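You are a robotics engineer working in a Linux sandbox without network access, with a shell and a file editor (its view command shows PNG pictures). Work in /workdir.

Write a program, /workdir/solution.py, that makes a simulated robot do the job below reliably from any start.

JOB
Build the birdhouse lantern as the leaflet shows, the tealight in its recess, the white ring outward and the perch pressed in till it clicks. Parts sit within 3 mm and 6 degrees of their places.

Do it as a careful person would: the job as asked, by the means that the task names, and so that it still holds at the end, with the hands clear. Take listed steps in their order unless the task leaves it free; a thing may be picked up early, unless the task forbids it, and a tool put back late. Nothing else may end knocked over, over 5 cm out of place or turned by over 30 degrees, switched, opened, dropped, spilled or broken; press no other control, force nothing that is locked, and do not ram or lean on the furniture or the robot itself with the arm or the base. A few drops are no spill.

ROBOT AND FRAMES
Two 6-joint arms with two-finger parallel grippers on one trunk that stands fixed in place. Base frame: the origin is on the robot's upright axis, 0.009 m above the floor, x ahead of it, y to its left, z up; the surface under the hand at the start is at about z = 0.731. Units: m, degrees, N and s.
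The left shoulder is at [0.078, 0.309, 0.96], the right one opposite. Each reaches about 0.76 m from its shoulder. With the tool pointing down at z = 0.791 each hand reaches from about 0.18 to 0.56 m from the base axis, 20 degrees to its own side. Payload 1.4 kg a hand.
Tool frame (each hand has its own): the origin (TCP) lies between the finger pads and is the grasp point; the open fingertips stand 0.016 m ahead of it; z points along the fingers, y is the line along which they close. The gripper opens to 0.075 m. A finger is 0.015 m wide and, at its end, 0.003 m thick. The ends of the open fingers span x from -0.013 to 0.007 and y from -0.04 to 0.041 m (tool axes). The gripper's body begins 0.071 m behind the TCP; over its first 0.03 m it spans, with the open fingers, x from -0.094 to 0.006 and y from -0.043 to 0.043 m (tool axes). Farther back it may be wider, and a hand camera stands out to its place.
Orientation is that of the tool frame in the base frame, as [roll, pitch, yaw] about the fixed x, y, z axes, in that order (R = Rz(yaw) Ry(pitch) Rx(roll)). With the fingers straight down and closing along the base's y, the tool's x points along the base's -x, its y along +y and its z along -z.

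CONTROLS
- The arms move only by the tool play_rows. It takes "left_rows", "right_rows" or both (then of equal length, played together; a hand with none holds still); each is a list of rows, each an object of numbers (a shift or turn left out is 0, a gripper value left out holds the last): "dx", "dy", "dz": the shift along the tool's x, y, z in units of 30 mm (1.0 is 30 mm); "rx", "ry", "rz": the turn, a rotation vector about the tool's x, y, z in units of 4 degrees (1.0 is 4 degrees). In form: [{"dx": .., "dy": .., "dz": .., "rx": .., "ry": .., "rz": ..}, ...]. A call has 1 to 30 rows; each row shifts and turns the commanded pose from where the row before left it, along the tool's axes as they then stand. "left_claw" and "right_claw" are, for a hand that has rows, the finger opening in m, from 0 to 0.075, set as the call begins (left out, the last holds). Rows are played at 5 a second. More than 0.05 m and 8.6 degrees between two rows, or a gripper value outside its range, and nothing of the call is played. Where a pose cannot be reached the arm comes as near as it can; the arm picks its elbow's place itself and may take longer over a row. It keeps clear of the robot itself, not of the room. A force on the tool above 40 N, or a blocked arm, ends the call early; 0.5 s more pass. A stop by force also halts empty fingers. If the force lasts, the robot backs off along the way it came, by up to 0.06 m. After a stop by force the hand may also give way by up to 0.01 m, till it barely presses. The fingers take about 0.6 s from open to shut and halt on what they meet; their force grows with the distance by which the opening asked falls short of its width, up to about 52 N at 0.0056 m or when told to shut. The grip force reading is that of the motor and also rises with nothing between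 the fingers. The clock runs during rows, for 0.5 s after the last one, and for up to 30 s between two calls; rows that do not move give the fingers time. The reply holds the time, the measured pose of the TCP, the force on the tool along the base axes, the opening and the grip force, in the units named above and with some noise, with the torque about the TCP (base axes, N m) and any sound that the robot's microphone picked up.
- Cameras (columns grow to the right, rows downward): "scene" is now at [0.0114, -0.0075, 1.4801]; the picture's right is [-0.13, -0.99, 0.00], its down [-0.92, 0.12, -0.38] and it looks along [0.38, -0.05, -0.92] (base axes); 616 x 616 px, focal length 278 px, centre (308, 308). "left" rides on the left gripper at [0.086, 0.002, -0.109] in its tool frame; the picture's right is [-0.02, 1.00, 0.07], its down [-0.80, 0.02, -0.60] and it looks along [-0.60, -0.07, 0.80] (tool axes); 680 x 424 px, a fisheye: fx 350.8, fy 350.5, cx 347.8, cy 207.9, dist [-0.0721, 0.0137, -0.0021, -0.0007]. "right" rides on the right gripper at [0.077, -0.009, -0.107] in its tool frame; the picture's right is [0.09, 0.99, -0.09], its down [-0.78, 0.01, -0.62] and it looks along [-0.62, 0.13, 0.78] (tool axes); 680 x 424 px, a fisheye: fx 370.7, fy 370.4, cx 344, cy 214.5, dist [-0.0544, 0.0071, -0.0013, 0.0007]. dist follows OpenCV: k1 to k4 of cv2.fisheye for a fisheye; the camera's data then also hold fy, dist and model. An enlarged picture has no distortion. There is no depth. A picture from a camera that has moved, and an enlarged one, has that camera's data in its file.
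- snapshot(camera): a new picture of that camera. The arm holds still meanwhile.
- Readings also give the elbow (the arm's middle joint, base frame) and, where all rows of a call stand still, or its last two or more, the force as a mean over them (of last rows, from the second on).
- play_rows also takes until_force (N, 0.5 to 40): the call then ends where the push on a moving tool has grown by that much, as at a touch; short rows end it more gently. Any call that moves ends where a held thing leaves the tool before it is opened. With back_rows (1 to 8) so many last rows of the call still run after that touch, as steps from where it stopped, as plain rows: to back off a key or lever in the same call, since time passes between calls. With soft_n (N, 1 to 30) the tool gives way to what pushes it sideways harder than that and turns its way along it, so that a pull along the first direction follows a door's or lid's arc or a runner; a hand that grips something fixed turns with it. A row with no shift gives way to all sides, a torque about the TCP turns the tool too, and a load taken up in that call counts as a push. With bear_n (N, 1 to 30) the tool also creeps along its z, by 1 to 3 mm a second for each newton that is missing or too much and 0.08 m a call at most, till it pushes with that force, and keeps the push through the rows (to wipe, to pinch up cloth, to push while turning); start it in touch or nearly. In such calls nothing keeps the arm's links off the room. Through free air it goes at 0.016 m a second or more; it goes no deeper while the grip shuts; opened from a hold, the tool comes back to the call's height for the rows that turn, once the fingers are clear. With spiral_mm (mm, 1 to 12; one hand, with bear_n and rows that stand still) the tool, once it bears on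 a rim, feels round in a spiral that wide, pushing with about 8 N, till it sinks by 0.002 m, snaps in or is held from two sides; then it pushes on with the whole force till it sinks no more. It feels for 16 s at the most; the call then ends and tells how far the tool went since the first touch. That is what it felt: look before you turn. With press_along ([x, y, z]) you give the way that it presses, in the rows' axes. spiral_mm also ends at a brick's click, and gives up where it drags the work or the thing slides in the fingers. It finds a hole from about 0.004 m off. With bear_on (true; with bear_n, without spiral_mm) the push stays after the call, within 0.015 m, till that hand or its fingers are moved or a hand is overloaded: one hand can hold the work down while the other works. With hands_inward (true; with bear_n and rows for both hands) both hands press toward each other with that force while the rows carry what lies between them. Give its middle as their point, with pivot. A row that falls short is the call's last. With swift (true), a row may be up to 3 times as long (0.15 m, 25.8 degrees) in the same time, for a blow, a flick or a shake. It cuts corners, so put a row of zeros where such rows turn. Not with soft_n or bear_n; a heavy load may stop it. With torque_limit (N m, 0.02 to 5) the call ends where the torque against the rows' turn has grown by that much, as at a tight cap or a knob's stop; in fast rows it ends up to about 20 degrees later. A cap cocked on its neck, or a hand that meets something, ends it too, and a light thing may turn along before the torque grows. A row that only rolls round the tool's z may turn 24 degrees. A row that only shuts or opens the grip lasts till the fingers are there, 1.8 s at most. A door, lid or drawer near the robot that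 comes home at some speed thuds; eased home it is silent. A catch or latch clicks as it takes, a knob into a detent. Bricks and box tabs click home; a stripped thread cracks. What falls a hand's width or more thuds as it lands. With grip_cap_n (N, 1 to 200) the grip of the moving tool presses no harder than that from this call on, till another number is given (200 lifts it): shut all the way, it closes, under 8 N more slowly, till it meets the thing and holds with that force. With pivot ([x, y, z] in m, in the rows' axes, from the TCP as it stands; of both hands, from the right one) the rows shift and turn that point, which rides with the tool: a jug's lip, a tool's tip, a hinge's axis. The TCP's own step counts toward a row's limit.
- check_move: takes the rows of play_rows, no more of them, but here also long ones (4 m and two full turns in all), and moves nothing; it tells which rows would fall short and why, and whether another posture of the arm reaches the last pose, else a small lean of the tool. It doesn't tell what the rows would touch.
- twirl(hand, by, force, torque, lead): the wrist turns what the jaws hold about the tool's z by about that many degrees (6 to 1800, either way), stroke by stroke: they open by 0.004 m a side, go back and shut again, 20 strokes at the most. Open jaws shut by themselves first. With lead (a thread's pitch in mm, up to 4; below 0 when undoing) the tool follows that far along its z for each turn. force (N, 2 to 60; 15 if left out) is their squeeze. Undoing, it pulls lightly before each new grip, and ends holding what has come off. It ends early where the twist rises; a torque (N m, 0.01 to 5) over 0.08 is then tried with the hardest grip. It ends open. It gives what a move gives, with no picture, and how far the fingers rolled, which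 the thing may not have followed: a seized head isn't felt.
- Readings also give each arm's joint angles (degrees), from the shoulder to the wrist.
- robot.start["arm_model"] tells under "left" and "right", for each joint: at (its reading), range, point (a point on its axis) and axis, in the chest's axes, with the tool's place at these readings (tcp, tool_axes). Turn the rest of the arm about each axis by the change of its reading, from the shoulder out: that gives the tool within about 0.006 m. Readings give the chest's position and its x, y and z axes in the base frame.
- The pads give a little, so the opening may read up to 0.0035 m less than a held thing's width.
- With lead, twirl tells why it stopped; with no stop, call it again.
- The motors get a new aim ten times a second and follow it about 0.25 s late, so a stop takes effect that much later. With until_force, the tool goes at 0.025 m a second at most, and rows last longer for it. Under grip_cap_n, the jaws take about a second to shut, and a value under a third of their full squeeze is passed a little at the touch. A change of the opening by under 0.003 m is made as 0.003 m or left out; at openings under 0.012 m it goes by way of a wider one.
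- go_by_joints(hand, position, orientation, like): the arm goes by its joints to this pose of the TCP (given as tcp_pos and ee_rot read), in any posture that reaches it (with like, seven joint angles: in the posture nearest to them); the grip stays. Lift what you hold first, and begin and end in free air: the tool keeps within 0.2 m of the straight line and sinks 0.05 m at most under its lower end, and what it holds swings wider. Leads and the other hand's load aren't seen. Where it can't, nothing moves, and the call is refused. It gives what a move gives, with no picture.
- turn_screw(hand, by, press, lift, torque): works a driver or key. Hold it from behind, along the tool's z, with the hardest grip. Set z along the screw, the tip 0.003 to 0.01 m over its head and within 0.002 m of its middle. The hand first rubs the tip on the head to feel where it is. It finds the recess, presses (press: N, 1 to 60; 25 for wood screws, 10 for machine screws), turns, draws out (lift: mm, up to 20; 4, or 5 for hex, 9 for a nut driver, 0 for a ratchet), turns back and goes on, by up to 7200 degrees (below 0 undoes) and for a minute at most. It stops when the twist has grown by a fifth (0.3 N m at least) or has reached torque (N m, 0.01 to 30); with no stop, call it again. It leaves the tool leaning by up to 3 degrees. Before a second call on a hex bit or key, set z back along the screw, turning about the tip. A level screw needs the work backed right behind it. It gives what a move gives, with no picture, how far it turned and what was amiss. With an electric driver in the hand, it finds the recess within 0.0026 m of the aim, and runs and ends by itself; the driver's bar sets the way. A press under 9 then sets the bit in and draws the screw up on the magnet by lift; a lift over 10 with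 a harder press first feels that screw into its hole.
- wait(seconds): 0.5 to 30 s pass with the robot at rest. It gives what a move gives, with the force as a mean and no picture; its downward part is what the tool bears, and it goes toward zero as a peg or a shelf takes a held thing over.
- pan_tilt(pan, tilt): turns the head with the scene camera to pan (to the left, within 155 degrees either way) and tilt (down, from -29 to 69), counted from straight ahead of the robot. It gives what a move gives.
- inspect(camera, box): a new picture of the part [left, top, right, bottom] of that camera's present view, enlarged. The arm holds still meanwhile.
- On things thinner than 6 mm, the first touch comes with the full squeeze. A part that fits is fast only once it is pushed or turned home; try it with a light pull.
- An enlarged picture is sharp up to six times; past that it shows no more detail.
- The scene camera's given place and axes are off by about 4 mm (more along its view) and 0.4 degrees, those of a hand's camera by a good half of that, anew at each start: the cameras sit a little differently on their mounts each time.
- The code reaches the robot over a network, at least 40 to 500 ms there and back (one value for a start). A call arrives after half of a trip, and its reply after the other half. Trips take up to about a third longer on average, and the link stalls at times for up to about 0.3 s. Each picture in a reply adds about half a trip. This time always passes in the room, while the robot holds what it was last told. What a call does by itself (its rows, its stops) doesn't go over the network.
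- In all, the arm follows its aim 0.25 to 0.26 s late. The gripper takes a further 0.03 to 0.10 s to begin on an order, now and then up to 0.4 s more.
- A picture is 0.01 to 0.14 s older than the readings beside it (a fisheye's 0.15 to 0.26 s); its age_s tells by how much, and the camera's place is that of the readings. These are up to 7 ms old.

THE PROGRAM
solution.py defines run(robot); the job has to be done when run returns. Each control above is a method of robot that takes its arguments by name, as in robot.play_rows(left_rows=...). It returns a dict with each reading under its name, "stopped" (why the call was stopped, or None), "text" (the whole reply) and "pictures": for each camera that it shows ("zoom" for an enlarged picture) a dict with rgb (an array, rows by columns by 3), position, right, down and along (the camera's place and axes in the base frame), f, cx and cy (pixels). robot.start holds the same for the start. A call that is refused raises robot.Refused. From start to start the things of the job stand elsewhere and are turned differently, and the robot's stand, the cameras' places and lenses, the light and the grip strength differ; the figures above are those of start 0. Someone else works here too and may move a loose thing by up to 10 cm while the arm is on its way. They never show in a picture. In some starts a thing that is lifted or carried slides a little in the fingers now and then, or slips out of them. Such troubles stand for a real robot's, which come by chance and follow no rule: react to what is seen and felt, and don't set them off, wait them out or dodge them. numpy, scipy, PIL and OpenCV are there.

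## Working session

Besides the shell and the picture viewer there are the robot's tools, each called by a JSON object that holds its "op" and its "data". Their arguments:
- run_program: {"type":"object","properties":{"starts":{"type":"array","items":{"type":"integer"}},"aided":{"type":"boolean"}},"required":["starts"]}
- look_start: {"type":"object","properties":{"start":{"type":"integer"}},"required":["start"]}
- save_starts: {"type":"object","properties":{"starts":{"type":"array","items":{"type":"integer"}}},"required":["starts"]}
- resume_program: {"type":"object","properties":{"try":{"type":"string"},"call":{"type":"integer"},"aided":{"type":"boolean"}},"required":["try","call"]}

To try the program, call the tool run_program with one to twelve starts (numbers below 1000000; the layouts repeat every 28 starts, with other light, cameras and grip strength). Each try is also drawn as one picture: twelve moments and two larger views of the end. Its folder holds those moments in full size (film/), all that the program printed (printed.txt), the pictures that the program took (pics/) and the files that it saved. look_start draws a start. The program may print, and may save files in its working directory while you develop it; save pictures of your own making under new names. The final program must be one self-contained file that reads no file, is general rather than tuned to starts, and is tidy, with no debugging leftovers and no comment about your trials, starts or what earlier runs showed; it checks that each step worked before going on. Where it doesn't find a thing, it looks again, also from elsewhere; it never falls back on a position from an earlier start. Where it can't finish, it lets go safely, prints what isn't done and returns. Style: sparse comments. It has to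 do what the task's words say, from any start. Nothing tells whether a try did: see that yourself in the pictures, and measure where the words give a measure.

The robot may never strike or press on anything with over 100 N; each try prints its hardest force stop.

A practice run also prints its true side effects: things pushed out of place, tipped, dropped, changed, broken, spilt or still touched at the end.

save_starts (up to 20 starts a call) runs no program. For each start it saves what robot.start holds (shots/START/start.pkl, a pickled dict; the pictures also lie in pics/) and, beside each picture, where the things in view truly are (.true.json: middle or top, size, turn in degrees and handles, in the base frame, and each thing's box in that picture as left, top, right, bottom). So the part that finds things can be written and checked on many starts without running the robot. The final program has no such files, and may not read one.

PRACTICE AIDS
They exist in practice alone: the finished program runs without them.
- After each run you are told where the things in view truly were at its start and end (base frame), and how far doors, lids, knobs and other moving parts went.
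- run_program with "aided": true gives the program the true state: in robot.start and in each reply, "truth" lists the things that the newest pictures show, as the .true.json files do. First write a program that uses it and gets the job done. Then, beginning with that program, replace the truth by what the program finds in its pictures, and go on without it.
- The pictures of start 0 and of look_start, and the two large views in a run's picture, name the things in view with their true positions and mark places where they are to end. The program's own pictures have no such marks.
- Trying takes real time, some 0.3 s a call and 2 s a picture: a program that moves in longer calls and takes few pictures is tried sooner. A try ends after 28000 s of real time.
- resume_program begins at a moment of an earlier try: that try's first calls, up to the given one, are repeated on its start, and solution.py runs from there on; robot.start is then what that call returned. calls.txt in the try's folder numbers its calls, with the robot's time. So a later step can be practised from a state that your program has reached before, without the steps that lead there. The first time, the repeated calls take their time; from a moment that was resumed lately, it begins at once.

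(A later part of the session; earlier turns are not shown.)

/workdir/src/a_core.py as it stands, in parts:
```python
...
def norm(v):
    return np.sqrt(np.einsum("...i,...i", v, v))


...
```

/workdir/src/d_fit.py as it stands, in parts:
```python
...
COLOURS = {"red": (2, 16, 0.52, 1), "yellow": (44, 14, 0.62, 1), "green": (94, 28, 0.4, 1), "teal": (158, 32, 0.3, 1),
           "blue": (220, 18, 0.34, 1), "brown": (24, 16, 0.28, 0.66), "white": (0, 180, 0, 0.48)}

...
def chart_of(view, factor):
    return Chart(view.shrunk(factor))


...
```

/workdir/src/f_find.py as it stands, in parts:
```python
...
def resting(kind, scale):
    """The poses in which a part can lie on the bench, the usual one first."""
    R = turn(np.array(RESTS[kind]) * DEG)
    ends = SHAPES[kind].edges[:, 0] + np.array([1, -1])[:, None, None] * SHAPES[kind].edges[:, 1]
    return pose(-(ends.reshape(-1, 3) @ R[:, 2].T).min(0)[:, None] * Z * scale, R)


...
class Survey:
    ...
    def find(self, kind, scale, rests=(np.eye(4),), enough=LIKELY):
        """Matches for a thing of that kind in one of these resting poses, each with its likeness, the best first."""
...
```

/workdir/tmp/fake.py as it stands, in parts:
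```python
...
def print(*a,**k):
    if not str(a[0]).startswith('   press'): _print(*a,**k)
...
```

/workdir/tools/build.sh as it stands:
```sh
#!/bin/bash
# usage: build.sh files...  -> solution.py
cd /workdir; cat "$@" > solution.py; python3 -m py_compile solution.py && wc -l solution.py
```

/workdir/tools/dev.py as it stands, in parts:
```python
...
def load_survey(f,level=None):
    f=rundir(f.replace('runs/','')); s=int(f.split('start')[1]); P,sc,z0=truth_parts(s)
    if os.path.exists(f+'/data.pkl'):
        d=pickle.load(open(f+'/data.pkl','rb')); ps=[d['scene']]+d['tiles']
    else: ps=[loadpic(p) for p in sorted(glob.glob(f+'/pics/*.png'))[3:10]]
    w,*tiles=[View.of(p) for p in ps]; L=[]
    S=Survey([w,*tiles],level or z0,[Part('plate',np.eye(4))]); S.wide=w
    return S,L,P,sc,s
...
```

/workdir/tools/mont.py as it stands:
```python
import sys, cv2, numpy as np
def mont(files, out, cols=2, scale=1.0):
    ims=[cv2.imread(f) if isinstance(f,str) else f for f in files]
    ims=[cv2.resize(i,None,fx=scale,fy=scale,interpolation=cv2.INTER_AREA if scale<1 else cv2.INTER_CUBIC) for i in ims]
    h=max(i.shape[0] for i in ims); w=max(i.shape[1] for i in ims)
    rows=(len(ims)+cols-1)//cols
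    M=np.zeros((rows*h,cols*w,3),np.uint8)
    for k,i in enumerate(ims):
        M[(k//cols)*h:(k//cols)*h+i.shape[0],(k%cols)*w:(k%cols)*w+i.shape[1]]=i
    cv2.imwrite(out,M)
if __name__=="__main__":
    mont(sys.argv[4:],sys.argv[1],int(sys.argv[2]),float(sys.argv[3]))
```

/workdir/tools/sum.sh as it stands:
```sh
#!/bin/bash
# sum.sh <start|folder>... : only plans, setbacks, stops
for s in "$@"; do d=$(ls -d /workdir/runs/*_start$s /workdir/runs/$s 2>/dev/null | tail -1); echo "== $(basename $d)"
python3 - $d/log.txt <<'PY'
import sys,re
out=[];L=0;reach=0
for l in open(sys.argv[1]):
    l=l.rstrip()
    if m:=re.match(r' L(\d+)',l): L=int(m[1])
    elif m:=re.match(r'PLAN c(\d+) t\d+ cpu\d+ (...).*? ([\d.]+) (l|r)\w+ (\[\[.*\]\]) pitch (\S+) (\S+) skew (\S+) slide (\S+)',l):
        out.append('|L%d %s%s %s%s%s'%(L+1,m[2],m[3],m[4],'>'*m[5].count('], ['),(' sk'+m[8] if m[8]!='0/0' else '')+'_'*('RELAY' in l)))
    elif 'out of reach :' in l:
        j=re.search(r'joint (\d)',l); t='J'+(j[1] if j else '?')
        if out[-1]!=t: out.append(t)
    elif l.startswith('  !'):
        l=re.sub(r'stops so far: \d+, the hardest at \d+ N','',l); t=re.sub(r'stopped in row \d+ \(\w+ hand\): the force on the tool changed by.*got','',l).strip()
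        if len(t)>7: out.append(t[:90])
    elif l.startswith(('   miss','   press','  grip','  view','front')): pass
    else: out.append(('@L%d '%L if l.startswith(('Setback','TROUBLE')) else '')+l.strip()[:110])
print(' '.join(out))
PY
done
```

```bash
cd /workdir && cat src/f_find.py && cat tmp/surv.py
```

```text
# ---------------------------------------------------------------- finding things on the bench

# the colour by which a thing is spotted, and the width of that patch (m)
PATCHES = {"floor": ("brown", 0.12), "roof": ("red", 0.12), "bird": ("blue", 0.022), "perch": ("red", 0.015),
           "tealight": ("white", 0.034), "gable wall": ("green", 0.06), "entrance wall": ("yellow", 0.06),
           "low wall": ("teal", 0.06)}
FLAT = [(90, 0, 0), (-90, 0, 0)]
RESTS = {"tealight": [(0, 0, 0), (90, 0, 0), (137, 0, 0)], "roof": [(0, 0, 0), *FLAT, (0, 135, 0), (0, -135, 0)],
         "post": [*FLAT, (0, 0, 0), (180, 0, 0)], "bird": [(0, 0, 0), *FLAT], "perch": [(0, 0, 0)]} | dict.fromkeys(WALLS, FLAT[:1])
HALF_TURN = np.diag([-1.0, -1, 1, 1])
FINE = (2, 1.2, 0.7, 0.4)
FOUND, LIKELY, SURE, CERTAIN = 0.48, 0.6, 0.7, 0.8


def overhead(views, f=700):
    """Joins pictures of the scene camera into one that looks straight down."""
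    right = unit(views[0].T[:3, 0] * (1, 1, 0))
    R, size = np.column_stack([right, np.cross(-Z, right), -Z]), (int(1.8 * f), int(1.25 * f))
    centre, rgb = (size[0] / 2, size[1] + 0.12 * f), np.zeros((*size[::-1], 3), np.uint8)

    def lens(focal, middle):
        return np.array([[focal, 0, middle[0]], [0, focal, middle[1]], [0, 0, 1]])

    for view in views:
        H = lens(f, centre) @ R.T @ view.T[:3, :3] @ np.linalg.inv(lens(view.f[0], view.centre))
        cv2.warpPerspective(view.rgb, H, size, rgb, borderMode=cv2.BORDER_TRANSPARENT)
    return View(rgb, pose(views[0].origin, R), f, centre)


def likeness(tracks):
    """How well fitted tracks agree with their pictures in edges and in colour, from 0 to 1."""
    tracks = [t for t in tracks if len(t.edges)]
    total = sum(t.extent for t in tracks)
    return sum(t.support * (0.4 + 0.6 * t.paint()) * t.extent for t in tracks) / (total + 0.005)


def spread_of(part, sigmas):
    """A doubt along the part's own axes if it has a seat, and along those of the bench if it lies free."""
    return part.doubt(sigmas, None if part.parent else pose(part.middle))


def best_first(scored):
    return sorted(scored, key=lambda entry: -entry[0])


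def surest(scored, name, least=FOUND):
    if not scored or best_first(scored)[0][0] < least:
        raise Trouble(f"the {name} is not in sight")
    return best_first(scored)[0][1:]


def on_face(leaflet, across=range(-200, 201, 20), up=range(20, 301, 20)):
    return leaflet.place(grid(across, up, [0]) @ LEAFLET_FACE / 1000)


def colours_at(view, points):
    return sample(view.rgb, view.project(points)[None])[0]


def print_marks(view, leaflet):
    """How much a leaflet's face looks like paper with a bold title, from 0 to 1."""
    paper = np.median(colours_at(view, on_face(leaflet)), 0) + 1
    rim = np.mean(norm(colours_at(view, on_face(leaflet, up=(14, 150, 286))) / paper - 1) < 0.25)
    title = colours_at(view, on_face(leaflet, range(-200, 0, 2), (298, 303, 308))).reshape(5, -1, 3)
    ink = np.median((title.max(-1) < 0.72 * paper.max()).mean(1))
    return min(ink / 0.25, (1 - ink) / 0.2, 1) * min(rim / 0.7, 1) * (paper.min() > 0.68 * paper.max())


def find_leaflets(view, level, shown):
    """The leaflets, which stand side by side. They hide neither each other nor the things that are shown."""
    found, leaflets = [], []
    for u, v, swing in grid(np.linspace(0.06, 0.94, 9), np.linspace(0.3, 0.55, 4), (-45, -15, 15, 45)):
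        foot = view.on_level(view.size * (u, v), level)
        part = Part("leaflet", upright(foot, np.arctan2(foot[1], foot[0]) + (swing - 90) * DEG))
        found.append((search(view, [part], part, part.doubt([40, 40, 20, 0, 0, 7]), (), 60), part))
    found = [(search(view, [p], p, p.doubt([12, 12, 20, 0, 0, 3]), (), 130) * print_marks(view, p), p)
             for _, p in best_first(found)[:60]]
    for score, part in best_first(found):
        part.rescale((view.origin[2] - level) / (view.origin[2] - part.origin[2]), view.origin)
        apart = all(abs(p.local(part.origin)[0]) > 0.44 for p in leaflets) and norm(part.origin[:2]) > 0.5
        marks = np.concatenate([(p.middle + 4 * p.corners) / 5 for p in shown] + [on_face(p) for p in leaflets])
        plain = view.sees(part.middle) and not part.hides(marks, view.origin).any()
        if score > 0.26 and apart and plain:
            leaflets.append(part)
    return leaflets


def resting(kind, scale):
    """The poses in which a part can lie on the bench, the usual one first."""
    R = turn(np.array(RESTS[kind]) * DEG)
    ends = SHAPES[kind].edges[:, 0] + np.array([1, -1])[:, None, None] * SHAPES[kind].edges[:, 1]
    return pose(-(ends.reshape(-1, 3) @ R[:, 2].T).min(0)[:, None] * Z * scale, R)


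def in_sight(view, points, blockers):
    hidden = [blocker.hides(points.reshape(-1, 3), view.origin).reshape(points.shape[:-1]) for blocker in blockers]
    return view.sees(points) & ~np.any(hidden, 0)


def face_ring(wall, views, blockers):
    """Turns the entrance wall round if the pictures so far show its white ring on the other face. Tells whether it did."""
    for view in views:
        facing = -unit(wall.local(view.origin) - Z * 0.072)[1]
        band, paint = (wall.place(np.c_[ring(size, (0, 72)), np.full(24, 2.6 * np.sign(facing))] @ SIDEWAYS / 1000)
                       for size in (35, 52))
        shown = in_sight(view, band, blockers) & view.sees(paint)
        band, paint = (sample(view.rgb, view.project(points)[None]) for points in (band, paint))
        shown &= paint_map(paint, "yellow")[0] > 0.5
        pale = band[0].min(1) / (band[0].max(1) + 1.0) - paint[0].min(1) / (paint[0].max(1) + 1.0)
        weight = facing * abs(facing) * (abs(facing) * view.density(wall.middle) > 300)
        wall.signs = wall.signs - Y * weight * np.where(pale > 0.2, 1, -1)[shown].sum()
    if wrong := wall.signs[1] > 0.15:
        wall.seat, wall.signs = wall.seat @ HALF_TURN, -wall.signs
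    return wrong


def face_grooves(post, views, blockers):
    """Turns a post by quarters till its grooves are where the pictures so far show them. Tells whether it did."""
    across = np.array([-6.2, 6.2, -1.6, -0.8, 0, 0.8, 1.6])[:, None]
    for view, face in itertools.product(views, (X, Y, -X, -Y)):
        stripe = np.linspace(6 * Z, 74 * Z, 12) + 10.3 * face
        notch = np.linspace(7 * face, 8.6 * face, 3) + 80.3 * Z
        for line, normal in ((stripe, face), (notch, Z)):
            facing = unit(post.local(view.origin) - line[1] / 1000) @ normal
            if facing > max(0.25, 500 / view.density(post.middle)):
                points = post.place((line[:, None] + across * np.cross(Z, face)) / 1000)
                colours = sample(view.rgb, view.project(points))[in_sight(view, points, blockers).all(1)] + 8.0
                contrast = abs(np.log(colours[:, 2:, None] / colours[:, None, :2])).mean(-1).min(-1).max(-1)
                post.signs = post.signs + face * np.clip(contrast / 0.24 - 1, -1, 1).sum()
    turns = turn(np.arange(4)[:, None] * Z * np.pi / 2)
    k = (turns @ (X + Y) @ post.signs + (2, 0, 0, 0)).argmax()
    post.seat, post.signs = post.seat @ pose(R=turns[k]), post.signs @ turns[k]
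    return k > 0


FACINGS = {"post": face_grooves, "entrance wall": face_ring}


class Clutter(Body):
    """The brightly painted pieces of other kits that a survey shows, taken as low lumps."""

    def __init__(self, survey):
        super().__init__(np.eye(4))
        view, self.top = survey.map.shrunk(0.25), survey.level + 0.034
        painted = paint_map(view.rgb, "red") + paint_map(view.rgb, "teal") > 0.9
        points = view.on_level(np.argwhere(painted)[:, ::-1], survey.level + 0.015)
        for blocker, offset in itertools.product(survey.blockers, np.c_[ring(0.02, sides=5), np.full(5, -0.014)]):
            points = points[~blocker.hides(points + offset, view.origin) & (blocker.distance(points) > 0.015)]
        self.tree = KDTree(points[:, :2])

    def distance(self, points):
        found = points[..., 2] - self.top
        low = found < 0.03
        found[low] = np.maximum(found[low], self.tree.query(points[low, :2], distance_upper_bound=0.07)[0] - 0.004)
        return found


def changes(now, then):
    """A picture that is white where two pictures from one place differ by more than their exposure."""
    ratio = np.log(np.divide(*(cv2.GaussianBlur(view.rgb + 30.0, (0, 0), 2) for view in (now, then))))
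    return View(np.uint8(255 * (abs(ratio - np.median(ratio, (0, 1))) > 0.06)), now.seat, now.f, now.centre)


class Traces:
    """Where a lost part may lie: near the kit, and hidden from the scene camera or changed since its first survey."""

    def __init__(self, site, scene, kind):
        view = self.view = overhead(list(map(changes, scene.views, site.first_survey.views))).shrunk(0.25)
        points = view.on_level(np.indices(view.size).T, scene.level + 0.024)
        suspect = (view.rgb.max(-1) > 60) | ~in_sight(view, points, scene.blockers)
        twins = [part for part in site.all_of(kind) if not part.lost]
        self.mask = cv2.dilate(np.float32(suspect), None) * site.on_bench(points, 0.2) * in_sight(view, points, twins)

    def cover(self, part, shifts=np.zeros((1, 3))):
        """The share of the part that lies in such places, for each shift of it."""
        points = 0.8 * part.place(part.shape.points[::3]) + 0.2 * part.middle
        return sample(self.mask, self.view.project(points + shifts[:, None])).mean(1)


class Survey:
    """Pictures of the bench from one point, in which things are found. The later ones are sharper tiles of the first."""

    def __init__(self, views, level, blockers):
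        self.map, self.tiles = (overhead(views), views[1:]) if views[1:] else (views[0], views)
        self.views, self.level, self.blockers, self.traces, self.size_doubt = views, level, list(blockers), None, 0.0

    def doubt(self, part, sigmas):
        """A thing of unknown size looks as if it were nearer or farther."""
        sight = np.r_[part.middle - self.map.origin, 0 * Z] * self.size_doubt
        return spread_of(part, sigmas) + np.outer(sight, sight)

    def refine(self, part, sigmas, others=(), riders=()):
        group = [part, *riders]
        tracks = [Track(tile, member, [*group, *others, *self.blockers]) for tile in self.tiles for member in group]
        fit(tracks, {part: self.doubt(part, sigmas)}, FINE)
        return likeness(tracks)

    def match(self, part, sigmas, riders=(), span=90):
        """Fits a thing, with what rides on it, from within these spreads. Gives their likeness."""
        search(self.map, [part, *riders], part, self.doubt(part, sigmas), [part, *riders, *self.blockers], span)
        return self.refine(part, np.minimum(sigmas, (3, 3, 8, 3, 3, 3)), (), riders)

    def openness(self, part):
        """A factor that is below 1 for a match that would be mostly hidden."""
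        shown = sum(Track(tile, part, [part, *self.blockers]).extent for tile in self.tiles)
        return min(1.5 * shown / max(Track(self.map, part, [part]).extent, 2 * norm(part.shape.high - part.shape.low)), 1)

    def seeds(self, part, by_colour):
        """Shifts that would put the part on each patch of its colour, or all over the bench, and their spread (mm)."""
        if by_colour:
            (colour, width), chart = PATCHES[part.kind], chart_of(self.map, 0.5)
            uv = 2 * chart.patches(colour, width * chart.view.f[0] / (self.map.origin[2] - self.level))
            painted = [solid for solid in part.shape.solids if solid.colour == colour][-1]
            mark, spread = part.place((painted.low + painted.high) @ painted.axes / 2), 5 + 160 * width
            count = 120 if colour == "white" else 20
        else:
            pitch = 30 if self.traces else 120
            uv = grid(*(np.arange(pitch / 2, n, pitch) for n in self.map.size))
            mark, spread, count = part.middle, pitch / 4.8, len(uv)
        spots = self.map.on_level(uv, mark[2])
        near = np.min([norm((spots - arm_base(hand))[:, :2]) for hand in HANDS], 0) < 0.8
        if self.traces and near.any():
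            near &= self.traces.cover(part, spots - mark) > 0.55
        return spots[near][in_sight(self.map, spots[near] + Z * 0.02, self.blockers)][:count] - mark, spread

    def distinct(self, found, count=8):
        kept = []
        for _, part in best_first(found):
            if len(kept) < count and all(norm(part.corners - p.corners).max() > 0.006 for p in kept):
                if not self.traces or self.traces.cover(part) > 0.75:
                    kept.append(part)
        return kept

    def rate(self, part, sigmas):
        score = self.match(part, sigmas, span=140)
        if part.kind in FACINGS and FACINGS[part.kind](part, self.tiles, [part, *self.blockers]):
            score = self.refine(part, sigmas)
        return score * self.openness(part), part

    def find(self, kind, scale, rests=(np.eye(4),), enough=LIKELY):
        """Matches for a thing of that kind in one of these resting poses, each with its likeness, the best first."""
        models = [Part(kind, upright(Z * self.level, yaw * DEG) @ rest, scale)
                  for rest in rests for yaw in range(0, 360 if lean_of(rest) else SYMMETRY.get(kind, 360), 30)]
        matches = []
        for by_colour in (True, False) if kind in PATCHES else (False,):
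            found = []
            for model in models:
                shifts, spread = self.seeds(model, by_colour)
                for part in map(model.at, shifted(model.T, shifts)):
                    doubt = self.doubt(part, [spread, spread, 0, 0, 0, 7])
                    found.append((search(self.map, [part], part, doubt, [part], 70), part))
            matches = best_first(matches + [self.rate(part, [3, 3, 0, 0, 0, 4]) for part in self.distinct(found)])
            if matches and (matches[0][0] > enough or self.traces and kind != "tealight"):
                break
        return matches

    def settle(self, part):
        """Moves a match along the line of sight till it rests on the bench or on something there."""
        shifts = np.arange(0.08, -0.25, -0.002)[:, None] * unit(part.middle - self.map.origin)
        points = part.place(part.shape.points) + shifts[:, None]
        gaps = np.min([points[..., 2] - self.level] + [b.distance(points) + 0.002 for b in self.blockers], (0, 2))
        part.put(shifted(part.T, shifts[(gaps > -0.001).argmax()]))

    def gap_around(self, part):
        return min(blocker.distance(part.place(part.shape.points)).min() for blocker in self.blockers)

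    def prop(self, part):
        """Fits a match that rests on something else."""
        part.askew = True
        for sigmas in ([4, 4, 4, 5, 5, 5], [2, 2, 2, 2, 2, 2]):
            self.settle(part)
            self.match(part, sigmas)
        self.settle(part)
        return self.rate(part, [1, 1, 1, 2, 2, 2])[0] * (self.gap_around(part) < 0.005), part

    def find_askew(self, near):
        """Matches that lie or lean on something, about where this one is."""
        if (upon := self.prop(copy.copy(near)))[0] > CERTAIN:
            return [upon]
        found, centre, reach = [], near.shape.corners.mean(0) * near.scale, 130 * norm(near.shape.high - near.shape.low)
        for R in Rotation.random(400, 0).as_matrix():
            part = near.at(pose(near.middle - R @ centre, R))
            found.append((search(self.map, [part], part, spread_of(part, [reach, reach, 0, 9, 9, 9]), [part], 36), part))
        return [(score - 0.06, part) for score, part in (upon, *map(self.prop, self.distinct(found, 16)))]

    def sightings(self, part):
        """Batches of matches for a lost part: in its rack or old place, resting on the bench, and lying anyhow."""
        for haunt in part.haunts:
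            match = Part(part.kind, haunt.seat, part.scale, haunt.parent)
            sigmas = [4, 0.3, 0, 4, 0, 0.5] if haunt.parent and part.kind in WALLS else [2, 2, 0, 0, 0, 4]
            if haunt.parent and haunt.chain[-1].kind == "floor":
                match, sigmas = part.at(haunt.T), [4, 4, 8, 4, 4, 4]
                match.askew = True
            yield [self.rate(match, sigmas)]
        level, fallen = self.find(part.kind, part.scale, resting(part.kind, part.scale)), part.middle[2] < self.level
        for k, (score, match) in enumerate(level):
            if all(norm(match.middle - other.middle) > 0.05 for _, other in level[:k]):
                room = self.gap_around(match)
                doubtful = room < (0.015 if fallen or score < LIKELY else -0.003)
                yield [(score + (0.03 if room > -0.003 else -0.1), match)] + (self.find_askew(match) if doubtful else [])

    def stand_walls(self, rack, walls):
        """Fits a rack and then its walls, which slide and lean in their slots. Gives their likeness."""
        parts = [rack, *walls]
        search(self.map, [rack], rack, rack.doubt([3, 3, 0, 0, 0, 1.5]), [*parts, *self.blockers], 250)
        self.refine(rack, [2, 2, 0, 0, 0, 1], parts)
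        for wall in walls:
            search(self.map, [wall], wall, wall.doubt([4, 0.3, 0, 4, 0, 0.5]), parts)
        return np.mean([self.refine(wall, [2, 0.4, 0, 2, 0, 0.7], parts) for wall in walls])

    def follow(self, root, riders):
        """Whether a thing is seen where it was. A rack or the floor is followed up to a hand's length."""
        homes = {part: part.seat for part in (root, *riders)}
        trials, walls = [(FOUND, homes)], riders * (root.kind == "wall rack")
        for spread, swing, yaw in [(3, 2, 0)] + [(40, 10, yaw) for yaw in (0, 40, -40) if root.kind not in RESTS]:
            if best_first(trials)[0][0] < SURE:
                root.seat = homes[root] @ upright(0 * Z, yaw * DEG)
                for wall in walls:
                    wall.seat = pose(wall.lodged[:3, 3], np.round(wall.seat[:3, :3]))
                score = self.match(root, [spread, spread, 0, 0, 0, swing], riders)
                if walls:
                    self.stand_walls(root, walls)
                    score = self.refine(root, [1, 1, 0, 0, 0, 1], (), riders)
                trials.append((score, {part: part.seat for part in homes}))
                for part in homes:
                    part.seat = best_first(trials)[0][1][part]
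        return best_first(trials)[0][0] > FOUND

    def post_rack(self, scale):
        """The rack and its posts, each turned as its grooves show."""
        found = []
        for (_, match), yaw in itertools.product(self.find("post rack", scale), (0, np.pi)):
            rack = match.at(match.T @ upright(0 * Z, yaw))
            posts = [Part("post", spot(x, y, 16, 0, scale), scale, rack) for x, y in RACK_SOCKETS]
            found.append((np.mean([self.refine(post, [1, 1, 0, 0, 0, 4], [rack, *posts]) for post in posts]), rack, posts))
        rack, posts = surest(found, "post rack")
        for post in posts:
            face_grooves(post, self.tiles, [rack, *posts, *self.blockers])
            self.refine(post, [0.5, 0.5, 0.5, 0, 0, 3], [rack, *posts])
        return [rack, *posts]

    def wall_rack(self, scale):
        """The rack and its walls, the entrance wall turned as its white ring shows."""
        found, gables = [], self.find("gable wall", scale, [pose(Z * 0.005)], enough=0.35)
        for (_, gable), (x, y) in itertools.product(gables[:3], RACK_SLOTS):
            rack = Part("wall rack", gable.T @ inverse(spot(x, y, 5, 0, scale)), scale)
            order = (("gable wall", x, y), ("entrance wall", -x, y), ("low wall", x, -y), ("low wall", -x, -y))
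            parts = [rack] + [Part(kind, spot(a, b, 5, 0, scale), scale, rack) for kind, a, b in order]
            found.append((search(self.map, parts, rack, rack.doubt([8, 8, 0, 0, 0, 4], gable.T), parts, 130), parts))
        (parts,) = surest([(self.stand_walls(parts[0], parts[1:]), parts) for _, parts in best_first(found)[:1]], "wall rack")
        face_ring(parts[2], self.tiles, parts)
        return parts

    def kit(self):
        """All of the kit, the floor first, and the leaflets. A loose part that isn't found counts as lost."""
        self.size_doubt = 0.035
        eye, (floor,) = self.map.origin, surest(self.find("floor", 0.99, enough=CERTAIN), "floor", CERTAIN)
        self.size_doubt = 0.0
        floor.rescale((eye[2] - self.level) / (eye[2] - floor.origin[2]), eye)
        parts = [floor, *self.wall_rack(floor.scale)]
        leaflets = find_leaflets(self.views[0], self.level, parts)
        self.blockers += parts + leaflets
        parts += self.post_rack(floor.scale)
        self.blockers += parts[-5:]
        for kind in ("roof", "bird", "perch", "tealight"):
            matches = self.find(kind, floor.scale, resting(kind, floor.scale)[:1])
            score, part = matches[0] if matches else (0, Part(kind, np.eye(4), floor.scale))
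            part.lost = score < FOUND
            parts.append(part)
            self.blockers.append(part)
        return parts, leaflets
exec(open('/workdir/tools/dev.py').read())
ims=[]; SC={}
wrap_method(Survey,'find',None,lambda s,r,c,kind,*a,**k:SC.update({kind[:4]:'%.2f'%r[0][0]+''.join(['/%.2f'%q for q,p in r if norm(p.middle-r[0][1].middle)>.03][:1])}))
_s=surest
def surest(x,n,*a): SC[n[:4]]='%.2f'%max(e[0] for e in x); return _s(x,n,*a)
for f in sys.argv[1:]:
    t=time.time(); S,L,P,sc,s=load_survey(f); w=S.wide; ps,L=S.kit(); bad=[]
    for p in ps:
        q=min((q for q in P.values() if q.kind==p.kind),key=lambda q:norm(q.origin-p.origin)); g=gap(q.T,p.T); a=wrap(g[5]/DEG,{**SYMMETRY,'wall rack':180,'post rack':360}.get(p.kind,360))
        if norm(g[:3])>.02 or abs(a)>8: bad.append('%s %.0f/%.0f'%(p.kind,norm(g[:3])*1000,a))
    print(s,'%.3f'%(ps[0].scale/sc),*[k[:2]+v.replace('0.','') for k,v in SC.items()],len(L),'%.0fs'%(time.time()-t),*bad,flush=True)
    pickle.dump([(l.seat,l.scale) for l in L],open(f'tmp/leaf{s%28}.pkl','wb'))
    c=Clutter(S); pickle.dump(c.__dict__,open(f'tmp/clut{s%28}.pkl','wb')); cp=np.c_[c.tree.data,np.full(len(c.tree.data),S.level+.015)]; [cv2.circle(w.rgb,tuple(map(int,u)),0,(0,255,0),-1) for u in w.project(cp).round()]
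    ims.append(overlay(w,L,zoom=1)[150:400,60:560])
mont(ims,'tmp/a.png',3)
```

```bash
cd /workdir && cat > tmp/birdfind.py <<'EOF'
exec(open('/workdir/tools/dev.py').read())
for f in sys.argv[1:]:
    out=[]
    for blue in ((220,18,.34,1),(223,21,.27,1)):
        COLOURS['blue']=blue; chart_of.cache_clear()
        try: S,L,P,sc,s=load_survey(f)
        except Exception as e: break
        S.blockers+= [p for k,p in P.items() if k not in('bird','perch','tealight')]
        r=S.find('bird',sc,resting('bird',sc)[:1])
        good=[q for q,p in r if norm(p.middle-P['bird'].middle)<.03]; bad=[q for q,p in r if norm(p.middle-P['bird'].middle)>=.03]
        out.append('%.2f/%.2f'%(max(good,default=0),max(bad,default=0)))
    print(f[-8:],*out,flush=True)
EOF
R=$(ls -d runs/05[5-9]_start* runs/06[0-5]_start* | awk -F start '!s[$2]++'); A=$(echo "$R" | awk 'NR%2'); B=$(echo "$R" | awk 'NR%2==0'); (python3 tmp/birdfind.py $A > tmp/o1 2>&1 & python3 tmp/birdfind.py $B > tmp/o2 2>&1; wait; cat tmp/o1 tmp/o2 | paste - - -)
```

```text
_start17 0.82/0.24 0.85/0.23	_start39 0.69/0.27 0.71/0.27	_start41 0.70/0.60 0.80/0.56
_start61 0.76/0.26 0.84/0.26	_start69 0.88/0.26 0.90/0.26	_start78 0.74/0.31 0.75/0.33
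_start58 0.89/0.27 0.94/0.24	_start66 0.95/0.25 0.97/0.25	_start73 0.78/0.28 0.86/0.29
_start82 0.98/0.29 0.98/0.31	start206 0.97/0.00 0.97/0.29	start211 0.63/0.24 0.67/0.24
start214 0.77/0.31 0.84/0.28	start230 0.93/0.23 0.95/0.27	start242 0.72/0.28 0.72/0.30
start248 0.68/0.22 0.72/0.22	start267 0.73/0.27 0.78/0.28	start273 0.73/0.25 0.76/0.27
start295 0.65/0.26 0.67/0.27	_start13 0.84/0.31 0.90/0.32	_start54 0.97/0.29 0.97/0.29
_start60 0.86/0.29 0.92/0.30	_start63 0.66/0.31 0.69/0.31	_start75 0.81/0.27 0.93/0.27
_start81 0.77/0.31 0.88/0.32	_start62 0.91/0.21 0.95/0.25	_start71 0.68/0.26 0.70/0.26
_start74 0.74/0.31 0.78/0.31	start202 0.74/0.23 0.81/0.23	start207 0.71/0.23 0.72/0.23
start213 0.88/0.25 0.91/0.25	start217 0.84/0.24 0.93/0.24	start239 0.73/0.28 0.75/0.29
start245 0.75/0.33 0.76/0.27	start258 0.74/0.28 0.77/0.28	start270 0.70/0.30 0.71/0.30
start276 0.67/0.24 0.71/0.20	start298 0.72/0.30 0.76/0.32	
```

```bash
cd /workdir && sed -i 's/"blue": (220, 18, 0.34, 1)/"blue": (223, 21, 0.27, 1)/' src/d_fit.py && grep -n '"blue": (' src/d_fit.py && cp -r src old/src_v11 && tools/build.sh src/*.py exp/hook.py && df -h /workdir | tail -1
```

```text
7:           "blue": (223, 21, 0.27, 1), "brown": (24, 16, 0.28, 0.66), "white": (0, 180, 0, 0.48)}
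2878 solution.py
/dev/vda        252G   20G   62G  24% /
```

{"op": "run_program", "data": {"starts": [314,323,326,329,332,319,325]}}

```text
start 314: the program ran to its end; ended at 1071 s after 780 calls; force stops 0; side effects: none; picture: runs/066_start314/film.png
truly, at the start (base frame, m): birdhouse floor middle [0.472, -0.078, 0.754], turned 40.0 degrees; corner post middle [0.675, 0.105, 0.795], turned 56.0 degrees; corner post middle [0.728, 0.069, 0.795], turned -41.0 degrees; corner post middle [0.642, 0.057, 0.795], turned -26.0 degrees; corner post middle [0.695, 0.021, 0.795], turned 146.0 degrees; entrance wall middle [0.453, -0.283, 0.811], turned -124.0 degrees; low wall middle [0.401, -0.249, 0.79], turned 56.0 degrees; low wall middle [0.341, -0.34, 0.79], turned 56.0 degrees; gable wall middle [0.393, -0.374, 0.811], turned -124.0 degrees; roof middle [0.527, 0.122, 0.783], turned -108.0 degrees; wooden bird middle [0.372, 0.029, 0.769], turned -3.0 degrees; battery tealight middle [0.342, -0.129, 0.764], turned 137.0 degrees; perch middle [0.298, -0.08, 0.753], turned -129.0 degrees; wall rack middle [0.399, -0.313, 0.755], turned -124.0 degrees; leaflet middle [0.601, -0.375, 0.886], turned -129.0 degrees; warp roller middle [0.609, 0.323, 0.762], turned -39.0 degrees
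truly, at the end (base frame, m): birdhouse floor middle [0.474, -0.078, 0.754], turned 41.0 degrees; corner post middle [0.484, -0.015, 0.795], turned 42.0 degrees; corner post middle [0.538, -0.077, 0.795], turned -50.0 degrees; corner post middle [0.464, -0.141, 0.795], turned -137.0 degrees; corner post middle [0.41, -0.078, 0.795], turned 129.0 degrees; entrance wall middle [0.502, -0.109, 0.822], turned 40.0 degrees; low wall middle [0.437, -0.109, 0.801], turned -49.0 degrees; low wall middle [0.511, -0.045, 0.801], turned 131.0 degrees; gable wall middle [0.448, -0.047, 0.822], turned -139.0 degrees; roof middle [0.474, -0.077, 0.867], turned -139.0 degrees; wooden bird middle [0.471, -0.081, 0.916], turned 42.0 degrees; battery tealight middle [0.473, -0.078, 0.775], turned -43.0 degrees; perch middle [0.513, -0.122, 0.8], turned 38.0 degrees; napkin holder middle [0.059, -0.422, 0.76], turned -133.0 degrees; bead handle middle [0.227, -0.549, 0.764], turned -55.0 degrees; bead handle middle [0.191, -0.641, 0.764], turned -66.0 degrees

start 323: the program ran to its end; ended at 961 s after 761 calls; force stops 0; side effects: none; picture: runs/066_start323/film.png
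truly, at the start (base frame, m): birdhouse floor middle [0.501, -0.071, 0.752], turned -117.0 degrees; corner post middle [0.49, -0.222, 0.797], turned 46.0 degrees; corner post middle [0.534, -0.276, 0.797], turned -141.0 degrees; corner post middle [0.441, -0.263, 0.797], turned 39.0 degrees; corner post middle [0.485, -0.317, 0.797], turned 129.0 degrees; entrance wall middle [0.678, 0.018, 0.815], turned -121.0 degrees; low wall middle [0.681, 0.154, 0.792], turned 59.0 degrees; low wall middle [0.622, 0.051, 0.792], turned 59.0 degrees; gable wall middle [0.739, 0.119, 0.815], turned -121.0 degrees; roof middle [0.553, 0.17, 0.784], turned 60.0 degrees; wooden bird middle [0.324, -0.065, 0.77], turned -152.0 degrees; battery tealight middle [0.579, -0.169, 0.763], turned -142.0 degrees; perch middle [0.377, -0.203, 0.751], turned -118.0 degrees; bead handle middle [0.27, -0.578, 0.763], turned -25.0 degrees; bead handle middle [0.369, -0.513, 0.763], turned -27.0 degrees; napkin holder middle [0.156, -0.411, 0.758], turned -129.0 degrees
truly, at the end (base frame, m): birdhouse floor middle [0.505, -0.073, 0.752], turned -116.0 degrees; corner post middle [0.488, -0.006, 0.797], turned 67.0 degrees; corner post middle [0.522, -0.14, 0.797], turned -113.0 degrees; corner post middle [0.568, -0.045, 0.797], turned -28.0 degrees; corner post middle [0.442, -0.101, 0.797], turned 152.0 degrees; entrance wall middle [0.465, -0.054, 0.826], turned -116.0 degrees; low wall middle [0.482, -0.12, 0.803], turned -26.0 degrees; low wall middle [0.528, -0.025, 0.803], turned -25.0 degrees; roof middle [0.505, -0.073, 0.875], turned 64.0 degrees; wooden bird middle [0.257, -0.156, 0.751], turned 96.0 degrees; perch middle [0.448, -0.045, 0.803], turned -116.0 degrees; napkin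 holder middle [0.156, -0.411, 0.758], turned -129.0 degrees; bead handle middle [0.27, -0.578, 0.763], turned -25.0 degrees; bead handle middle [0.369, -0.513, 0.763], turned -27.0 degrees; leaflet middle [0.297, -0.816, 0.884], turned -120.0 degrees

start 326: the program ran to its end; ended at 1009 s after 745 calls; force stops 0; side effects: none; picture: runs/066_start326/film.png
truly, at the start (base frame, m): birdhouse floor middle [0.523, -0.062, 0.741], turned 152.0 degrees; corner post middle [0.419, -0.338, 0.785], turned 57.0 degrees; corner post middle [0.367, -0.294, 0.785], turned 148.0 degrees; corner post middle [0.459, -0.291, 0.785], turned 137.0 degrees; corner post middle [0.407, -0.247, 0.785], turned -32.0 degrees; entrance wall middle [0.698, 0.16, 0.802], turned 64.0 degrees; low wall middle [0.707, 0.027, 0.779], turned -116.0 degrees; low wall middle [0.758, 0.131, 0.779], turned -116.0 degrees; gable wall middle [0.647, 0.056, 0.802], turned 64.0 degrees; roof middle [0.548, 0.181, 0.772], turned 52.0 degrees; wooden bird middle [0.35, 0.027, 0.758], turned -25.0 degrees; battery tealight middle [0.308, -0.167, 0.752], turned -88.0 degrees; perch middle [0.386, -0.068, 0.74], turned -100.0 degrees; post rack middle [0.447, -0.253, 0.741], turned 49.0 degrees; bead handle middle [0.344, -0.444, 0.751], turned -30.0 degrees; napkin holder middle [0.131, -0.411, 0.747], turned -128.0 degrees
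truly, at the end (base frame, m): birdhouse floor middle [0.527, -0.059, 0.741], turned 152.0 degrees; corner post middle [0.501, 0.003, 0.785], turned 59.0 degrees; corner post middle [0.461, -0.074, 0.785], turned 154.0 degrees; corner post middle [0.552, -0.122, 0.785], turned -120.0 degrees; corner post middle [0.593, -0.045, 0.785], turned -25.0 degrees; entrance wall middle [0.507, -0.098, 0.813], turned -28.0 degrees; low wall middle [0.573, -0.084, 0.791], turned -118.0 degrees; low wall middle [0.481, -0.035, 0.791], turned 62.0 degrees; gable wall middle [0.547, -0.022, 0.813], turned -28.0 degrees; roof middle [0.526, -0.06, 0.861], turned 152.0 degrees; wooden bird middle [0.522, -0.059, 0.913], turned -28.0 degrees; battery tealight middle [0.527, -0.059, 0.763], turned -26.0 degrees; perch middle [0.498, -0.115, 0.79], turned -28.0 degrees; napkin holder middle [0.131, -0.411, 0.747], turned -128.0 degrees; bead handle middle [0.309, -0.549, 0.751], turned -46.0 degrees; bead handle middle [0.344, -0.444, 0.751], turned -30.0 degrees

start 329: the program ran to its end; ended at 1240 s after 876 calls; force stops 0; side effects: none; picture: runs/066_start329/film.png
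truly, at the start (base frame, m): birdhouse floor middle [0.519, -0.077, 0.741], turned -134.0 degrees; corner post middle [0.716, 0.142, 0.781], turned 146.0 degrees; corner post middle [0.77, 0.108, 0.781], turned -33.0 degrees; corner post middle [0.685, 0.094, 0.781], turned 57.0 degrees; corner post middle [0.738, 0.059, 0.781], turned 141.0 degrees; entrance wall middle [0.42, -0.344, 0.797], turned -124.0 degrees; low wall middle [0.429, -0.221, 0.776], turned 56.0 degrees; low wall middle [0.369, -0.31, 0.776], turned 56.0 degrees; gable wall middle [0.48, -0.255, 0.797], turned -124.0 degrees; roof middle [0.498, 0.142, 0.769], turned 151.0 degrees; wooden bird middle [0.39, -0.011, 0.757], turned 56.0 degrees; battery tealight middle [0.35, -0.08, 0.751], turned -62.0 degrees; perch middle [0.308, -0.233, 0.74], turned -83.0 degrees; wall rack middle [0.426, -0.283, 0.742], turned -124.0 degrees; leaflet middle [0.71, -0.324, 0.875], turned -122.0 degrees; bead handle middle [0.403, -0.55, 0.751], turned -39.0 degrees
truly, at the end (base frame, m): birdhouse floor middle [0.524, -0.082, 0.741], turned -135.0 degrees; corner post middle [0.461, -0.088, 0.781], turned 134.0 degrees; corner post middle [0.586, -0.077, 0.781], turned -48.0 degrees; corner post middle [0.529, -0.02, 0.781], turned 46.0 degrees; corner post middle [0.518, -0.145, 0.781], turned -132.0 degrees; entrance wall middle [0.495, -0.054, 0.808], turned -135.0 degrees; low wall middle [0.489, -0.116, 0.787], turned -45.0 degrees; low wall middle [0.558, -0.048, 0.787], turned 136.0 degrees; gable wall middle [0.552, -0.111, 0.808], turned -135.0 degrees; roof middle [0.524, -0.083, 0.852], turned 45.0 degrees; wooden bird middle [0.526, -0.079, 0.901], turned -135.0 degrees; battery tealight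 middle [0.523, -0.083, 0.762], turned -24.0 degrees; perch middle [0.482, -0.042, 0.787], turned -135.0 degrees; napkin holder middle [0.162, -0.456, 0.747], turned -123.0 degrees; bead handle middle [0.304, -0.664, 0.751], turned -43.0 degrees; bead handle middle [0.403, -0.55, 0.751], turned -39.0 degrees

start 332: the program ran to its end; ended at 1010 s after 755 calls; force stops 0; side effects: none; picture: runs/066_start332/film.png
truly, at the start (base frame, m): birdhouse floor middle [0.455, -0.071, 0.756], turned -46.0 degrees; corner post middle [0.619, 0.136, 0.797], turned 83.0 degrees; corner post middle [0.682, 0.128, 0.797], turned 173.0 degrees; corner post middle [0.611, 0.078, 0.797], turned -179.0 degrees; corner post middle [0.675, 0.071, 0.797], turned 166.0 degrees; entrance wall middle [0.445, -0.378, 0.813], turned -112.0 degrees; low wall middle [0.43, -0.254, 0.792], turned 68.0 degrees; low wall middle [0.389, -0.355, 0.792], turned 68.0 degrees; gable wall middle [0.486, -0.277, 0.813], turned -112.0 degrees; roof middle [0.476, 0.136, 0.785], turned -117.0 degrees; wooden bird middle [0.32, -0.061, 0.772], turned -152.0 degrees; battery tealight middle [0.601, -0.135, 0.766], turned 148.0 degrees; perch middle [0.368, -0.181, 0.755], turned -94.0 degrees; wall rack middle [0.439, -0.317, 0.757], turned -112.0 degrees; warp roller middle [0.581, 0.384, 0.764], turned -23.0 degrees; bead cup middle [0.637, 0.516, 0.758], turned -64.0 degrees
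truly, at the end (base frame, m): birdhouse floor middle [0.458, -0.07, 0.756], turned -43.0 degrees; corner post middle [0.467, -0.133, 0.797], turned -133.0 degrees; corner post middle [0.395, -0.067, 0.797], turned 140.0 degrees; corner post middle [0.522, -0.073, 0.797], turned -40.0 degrees; entrance wall middle [0.431, -0.1, 0.824], turned -43.0 degrees; low wall middle [0.495, -0.103, 0.802], turned 47.0 degrees; low wall middle [0.423, -0.037, 0.802], turned 47.0 degrees; gable wall middle [0.486, -0.04, 0.824], turned 137.0 degrees; roof middle [0.459, -0.07, 0.869], turned 138.0 degrees; wooden bird middle [0.456, -0.067, 0.917], turned -42.0 degrees; battery tealight middle [0.458, -0.07, 0.777], turned 116.0 degrees; perch middle [0.419, -0.113, 0.802], turned -43.0 degrees; napkin holder middle [0.15, -0.483, 0.762], turned -126.0 degrees; bead handle middle [0.272, -0.673, 0.766], turned -32.0 degrees; bead handle middle [0.381, -0.526, 0.766], turned -80.0 degrees

start 319: the program ran to its end; ended at 1030 s after 814 calls; force stops 0; side effects: none; picture: runs/066_start319/film.png
truly, at the start (base frame, m): birdhouse floor middle [0.522, -0.152, 0.74], turned -120.0 degrees; corner post middle [0.567, 0.176, 0.781], turned 163.0 degrees; corner post middle [0.627, 0.154, 0.781], turned 76.0 degrees; corner post middle [0.547, 0.122, 0.781], turned -22.0 degrees; corner post middle [0.607, 0.1, 0.781], turned 160.0 degrees; entrance wall middle [0.581, -0.353, 0.797], turned -120.0 degrees; low wall middle [0.527, -0.322, 0.776], turned 60.0 degrees; low wall middle [0.474, -0.416, 0.776], turned 60.0 degrees; gable wall middle [0.527, -0.447, 0.797], turned -120.0 degrees; roof middle [0.395, 0.042, 0.768], turned -89.0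 degrees; wooden bird middle [0.687, -0.15, 0.756], turned -157.0 degrees; battery tealight middle [0.729, 0.08, 0.75], turned 162.0 degrees; perch middle [0.326, -0.185, 0.739], turned -88.0 degrees; warp roller middle [0.437, 0.338, 0.749], turned -3.0 degrees; bead cup middle [0.44, 0.466, 0.743], turned -124.0 degrees; napkin holder middle [0.308, -0.6, 0.745], turned -102.0 degrees
truly, at the end (base frame, m): birdhouse floor middle [0.488, -0.123, 0.74], turned -132.0 degrees; corner post middle [0.425, -0.131, 0.781], turned 136.0 degrees; corner post middle [0.49, -0.059, 0.781], turned 50.0 degrees; corner post middle [0.486, -0.186, 0.781], turned -129.0 degrees; corner post middle [0.55, -0.114, 0.781], turned -45.0 degrees; entrance wall middle [0.457, -0.095, 0.807], turned -132.0 degrees; low wall middle [0.456, -0.159, 0.786], turned -42.0 degrees; low wall middle [0.52, -0.087, 0.786], turned -42.0 degrees; gable wall middle [0.517, -0.15, 0.807], turned -132.0 degrees; roof middle [0.487, -0.122, 0.852], turned -132.0 degrees; wooden bird middle [0.49, -0.119, 0.901], turned -132.0 degrees; perch middle [0.445, -0.083, 0.786], turned -132.0 degrees; napkin holder middle [0.308, -0.6, 0.745], turned -102.0 degrees

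start 325: the program ran to its end; ended at 898 s after 642 calls; force stops 0; side effects: none; picture: runs/066_start325/film.png
truly, at the start (base frame, m): birdhouse floor middle [0.374, -0.148, 0.741], turned -178.0 degrees; corner post middle [0.329, 0.142, 0.783], turned 68.0 degrees; corner post middle [0.39, 0.118, 0.783], turned -107.0 degrees; corner post middle [0.307, 0.087, 0.783], turned 165.0 degrees; corner post middle [0.368, 0.062, 0.783], turned 61.0 degrees; entrance wall middle [0.464, -0.442, 0.8], turned -110.0 degrees; low wall middle [0.442, -0.315, 0.778], turned 70.0 degrees; low wall middle [0.404, -0.42, 0.778], turned 70.0 degrees; gable wall middle [0.502, -0.337, 0.8], turned -110.0 degrees; roof middle [0.54, 0.065, 0.771], turned -68.0 degrees; wooden bird middle [0.215, -0.395, 0.757], turned 22.0 degrees; battery tealight middle [0.695, 0.127, 0.752], turned 35.0 degrees; perch middle [0.329, -0.332, 0.74], turned -71.0 degrees; post rack middle [0.33, 0.056, 0.741], turned -112.0 degrees; wall rack middle [0.455, -0.379, 0.743], turned -110.0 degrees; warp roller middle [0.38, 0.323, 0.748], turned -5.0 degrees
truly, at the end (base frame, m): birdhouse floor middle [0.375, -0.145, 0.741], turned -179.0 degrees; corner post middle [0.424, -0.102, 0.783], turned 3.0 degrees; corner post middle [0.426, -0.186, 0.783], turned -89.0 degrees; corner post middle [0.324, -0.105, 0.783], turned 90.0 degrees; corner post middle [0.326, -0.189, 0.783], turned -179.0 degrees; entrance wall middle [0.375, -0.188, 0.811], turned 1.0 degrees; low wall middle [0.325, -0.146, 0.789], turned 91.0 degrees; low wall middle [0.425, -0.144, 0.789], turned -89.0 degrees; gable wall middle [0.374, -0.104, 0.811], turned -179.0 degrees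; roof middle [0.375, -0.146, 0.857], turned -179.0 degrees; wooden bird middle [0.37, -0.147, 0.907], turned 1.0 degrees; battery tealight middle [0.376, -0.146, 0.763], turned 3.0 degrees; perch middle [0.376, -0.206, 0.789], turned 1.0 degrees; napkin holder middle [0.228, -0.613, 0.747], turned -99.0 degrees; bead cup middle [0.414, 0.498, 0.744], turned -105.0 degrees
```

```bash
cd /workdir && bash tools/sum.sh 314 323 326 329 332 319 325
```

```text
== 066_start314
|L1 tea0.1 r SHOVE c56 post rack pos l 2.4 (-17 10 9) shoved (-10 9 10) |L11 pos0.3 l |L23 pos3.5 r sk-5/0 |L31 pos5.1 l |L45 pos6.0 l sk5/0 |L53 low0.2 r |L61 low5.3 r> |L72 ent7.6 r>> |L91 gab0.0 r |L99 per3.2 r !c669 heard: snap |L116 roo0.3 l ROOF off 0.9 |L125 bir0.4 r ROOF off -0.2 UNDONE [] END calls 780 scale 0.972 level 0.7365
== 066_start323
|L1 tea0.4 r |L11 pos0.0 r |L19 pos0.0 r |L27 pos0.1 r |L37 pos0.2 r |L47 roo2.5 l SHOVE c281 wall rack ent r 2.3 (-78 45 -45) shoved (-75 43 -45) |L54 low0.1 l |L65 low0.7 l |L76 gab8.8 l> SHOVE c498 wall rack ent r 0.6 (-35 20 -21) shoved (-35 19 -20) |L89 ent1.0 r |L97 per3.8 l !c616 heard: snap |L106 roo0.3 r !c636 stopped in row 4 (right hand): the held thing left the tool; the commanded pose is n @L108 Setback: the roof slipped out of the fingers HUNT c645 roof / 10 87 post rack [ 461. -278.  796.] lean 0  1s |L109 roo2.5 l ROOF off 0.2 |L118 bir1.9 r @L120 Setback: the bird does not sit in the hand as planned |L121 bir10.2 r>> @L122 Setback: the fingers missed the bird |L123 bir10.3 r>> @L124 Setback: the fingers missed the bird |L125 bir7.8 r> @L126 Setback: the fingers missed the bird @L126 TROUBLE the fingers missed the bird ASIDE c757 bird !c759 stopped in row 8 (right hand): the held thing left the tool; the commanded pose is n UNDONE ['bird']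 END calls 761 scale 1.056 level 0.7388
== 066_start326
|L1 tea0.2 r |L9 pos0.0 r |L21 pos0.1 r |L29 pos0.1 r |L37 pos0.2 r |L46 roo1.1 l SHOVE c260 wall rack gab r 9.3 (-78 45 -45) shoved (-68 40 -45) |L53 low3.2 r |L61 low7.8 l> sk0/-1 |L77 ent2.9 l SHOVE c483 wall rack gab l 0.3 (-35 20 -21) shoved (-37 28 -20) SHOVE c507 wall rack gab l 0.8 (-40 0 -21) shoved (-34 8 -20) |L91 gab1.6 l |L101 per4.1 r !c647 heard: snap |L111 roo0.2 r ROOF off -0.4 |L120 bir1.5 r ROOF off -0.6 UNDONE [] END calls 745 scale 1.028 level 0.7336
== 066_start329
|L1 tea0.3 r SHOVE c54 post rack pos l 8.3 (-35 20 9) shoved (-18 19 21) SHOVE c82 post rack pos l 3.6 (-40 0 0) shoved (-37 5 8) |L13 pos0.7 l |L23 pos1.1 l |L35 pos2.5 l |L43 pos10.2 l>> |L61 low0.2 r |L69 low5.4 r> @L72 Setback: the low wall has shifted |L73 low4.1 r> @L73 Setback: the low wall has shifted |L74 low5.7 r> @L75 Setback: the fingers missed the low wall |L76 low8.2 r> @L79 Setback: the low wall has slid in the hand |L80 low3.1 l |L86 ent0.1 r |L96 gab0.1 r |L113 per5.4 r_ |L118 per2.8 l !c763 heard: snap |L128 roo0.7 l ROOF off -0.2 |L137 bir5.9 l> ROOF off -0.2 UNDONE [] END calls 876 scale 0.953 level 0.7360
== 066_start332
|L1 tea0.6 r SHOVE c57 post rack pos l 2.1 (-20 35 -9) shoved (-22 36 -8) |L11 pos0.1 l |L19 pos0.1 l |L27 pos7.7 l>> |L41 pos8.2 l>> |L57 low0.2 r |L65 low0.4 r |L73 ent0.4 r |L83 gab1.5 r |L93 per4.9 r_ |L98 per2.5 r !c610 heard: snap |L108 roo2.9 l_ |L113 roo0.3 r ROOF off -0.9 |L124 bir6.4 l> ROOF off -1.0 UNDONE [] END calls 755 scale 0.969 level 0.7420
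== 066_start319
DRAG c17 tealight left [ -90. -156.] 8N dragged [-74.7 -151.2 -2.9 | 0.0 -0.0 1.9] |L3 tea2.8 r |L11 pos0.1 l |L21 pos0.6 l |L31 pos1.2 r |L41 pos8.3 l>> |L57 low0.1 r |L69 low0.3 r |L77 ent0.4 r |L85 gab0.1 r |L96 per6.9 r_ |L101 per3.5 l !c633 stopped in row 1 (left hand): the arm was blocked; the commanded pose is now the mea @L111 Setback: the perch did not click |L112 per2.4 l @L112 Setback: the perch does not sit in the hand as planned |L113 per7.4 l_ |L115 per5.6 l !c719 heard: snap |L125 roo0.3 l ROOF off -0.1 |L134 bir2.5 r ROOF off 0.7 UNDONE [] END calls 814 scale 0.959 level 0.7280
== 066_start325
|L1 tea4.0 l |L9 pos0.0 r |L19 pos0.0 r |L27 pos0.0 r |L35 pos0.1 r |L43 low0.1 r |L57 low0.2 r |L65 ent0.0 r @L71 Setback: the entrance wall has slid in the hand |L72 ent0.0 r |L77 gab0.0 r |L85 per5.0 r_ |L90 per1.9 r !c546 heard: snap |L100 roo0.3 l ROOF off -0.8 |L109 bir3.5 r ROOF off -1.0 UNDONE [] END calls 642 scale 0.995 level 0.7243
```

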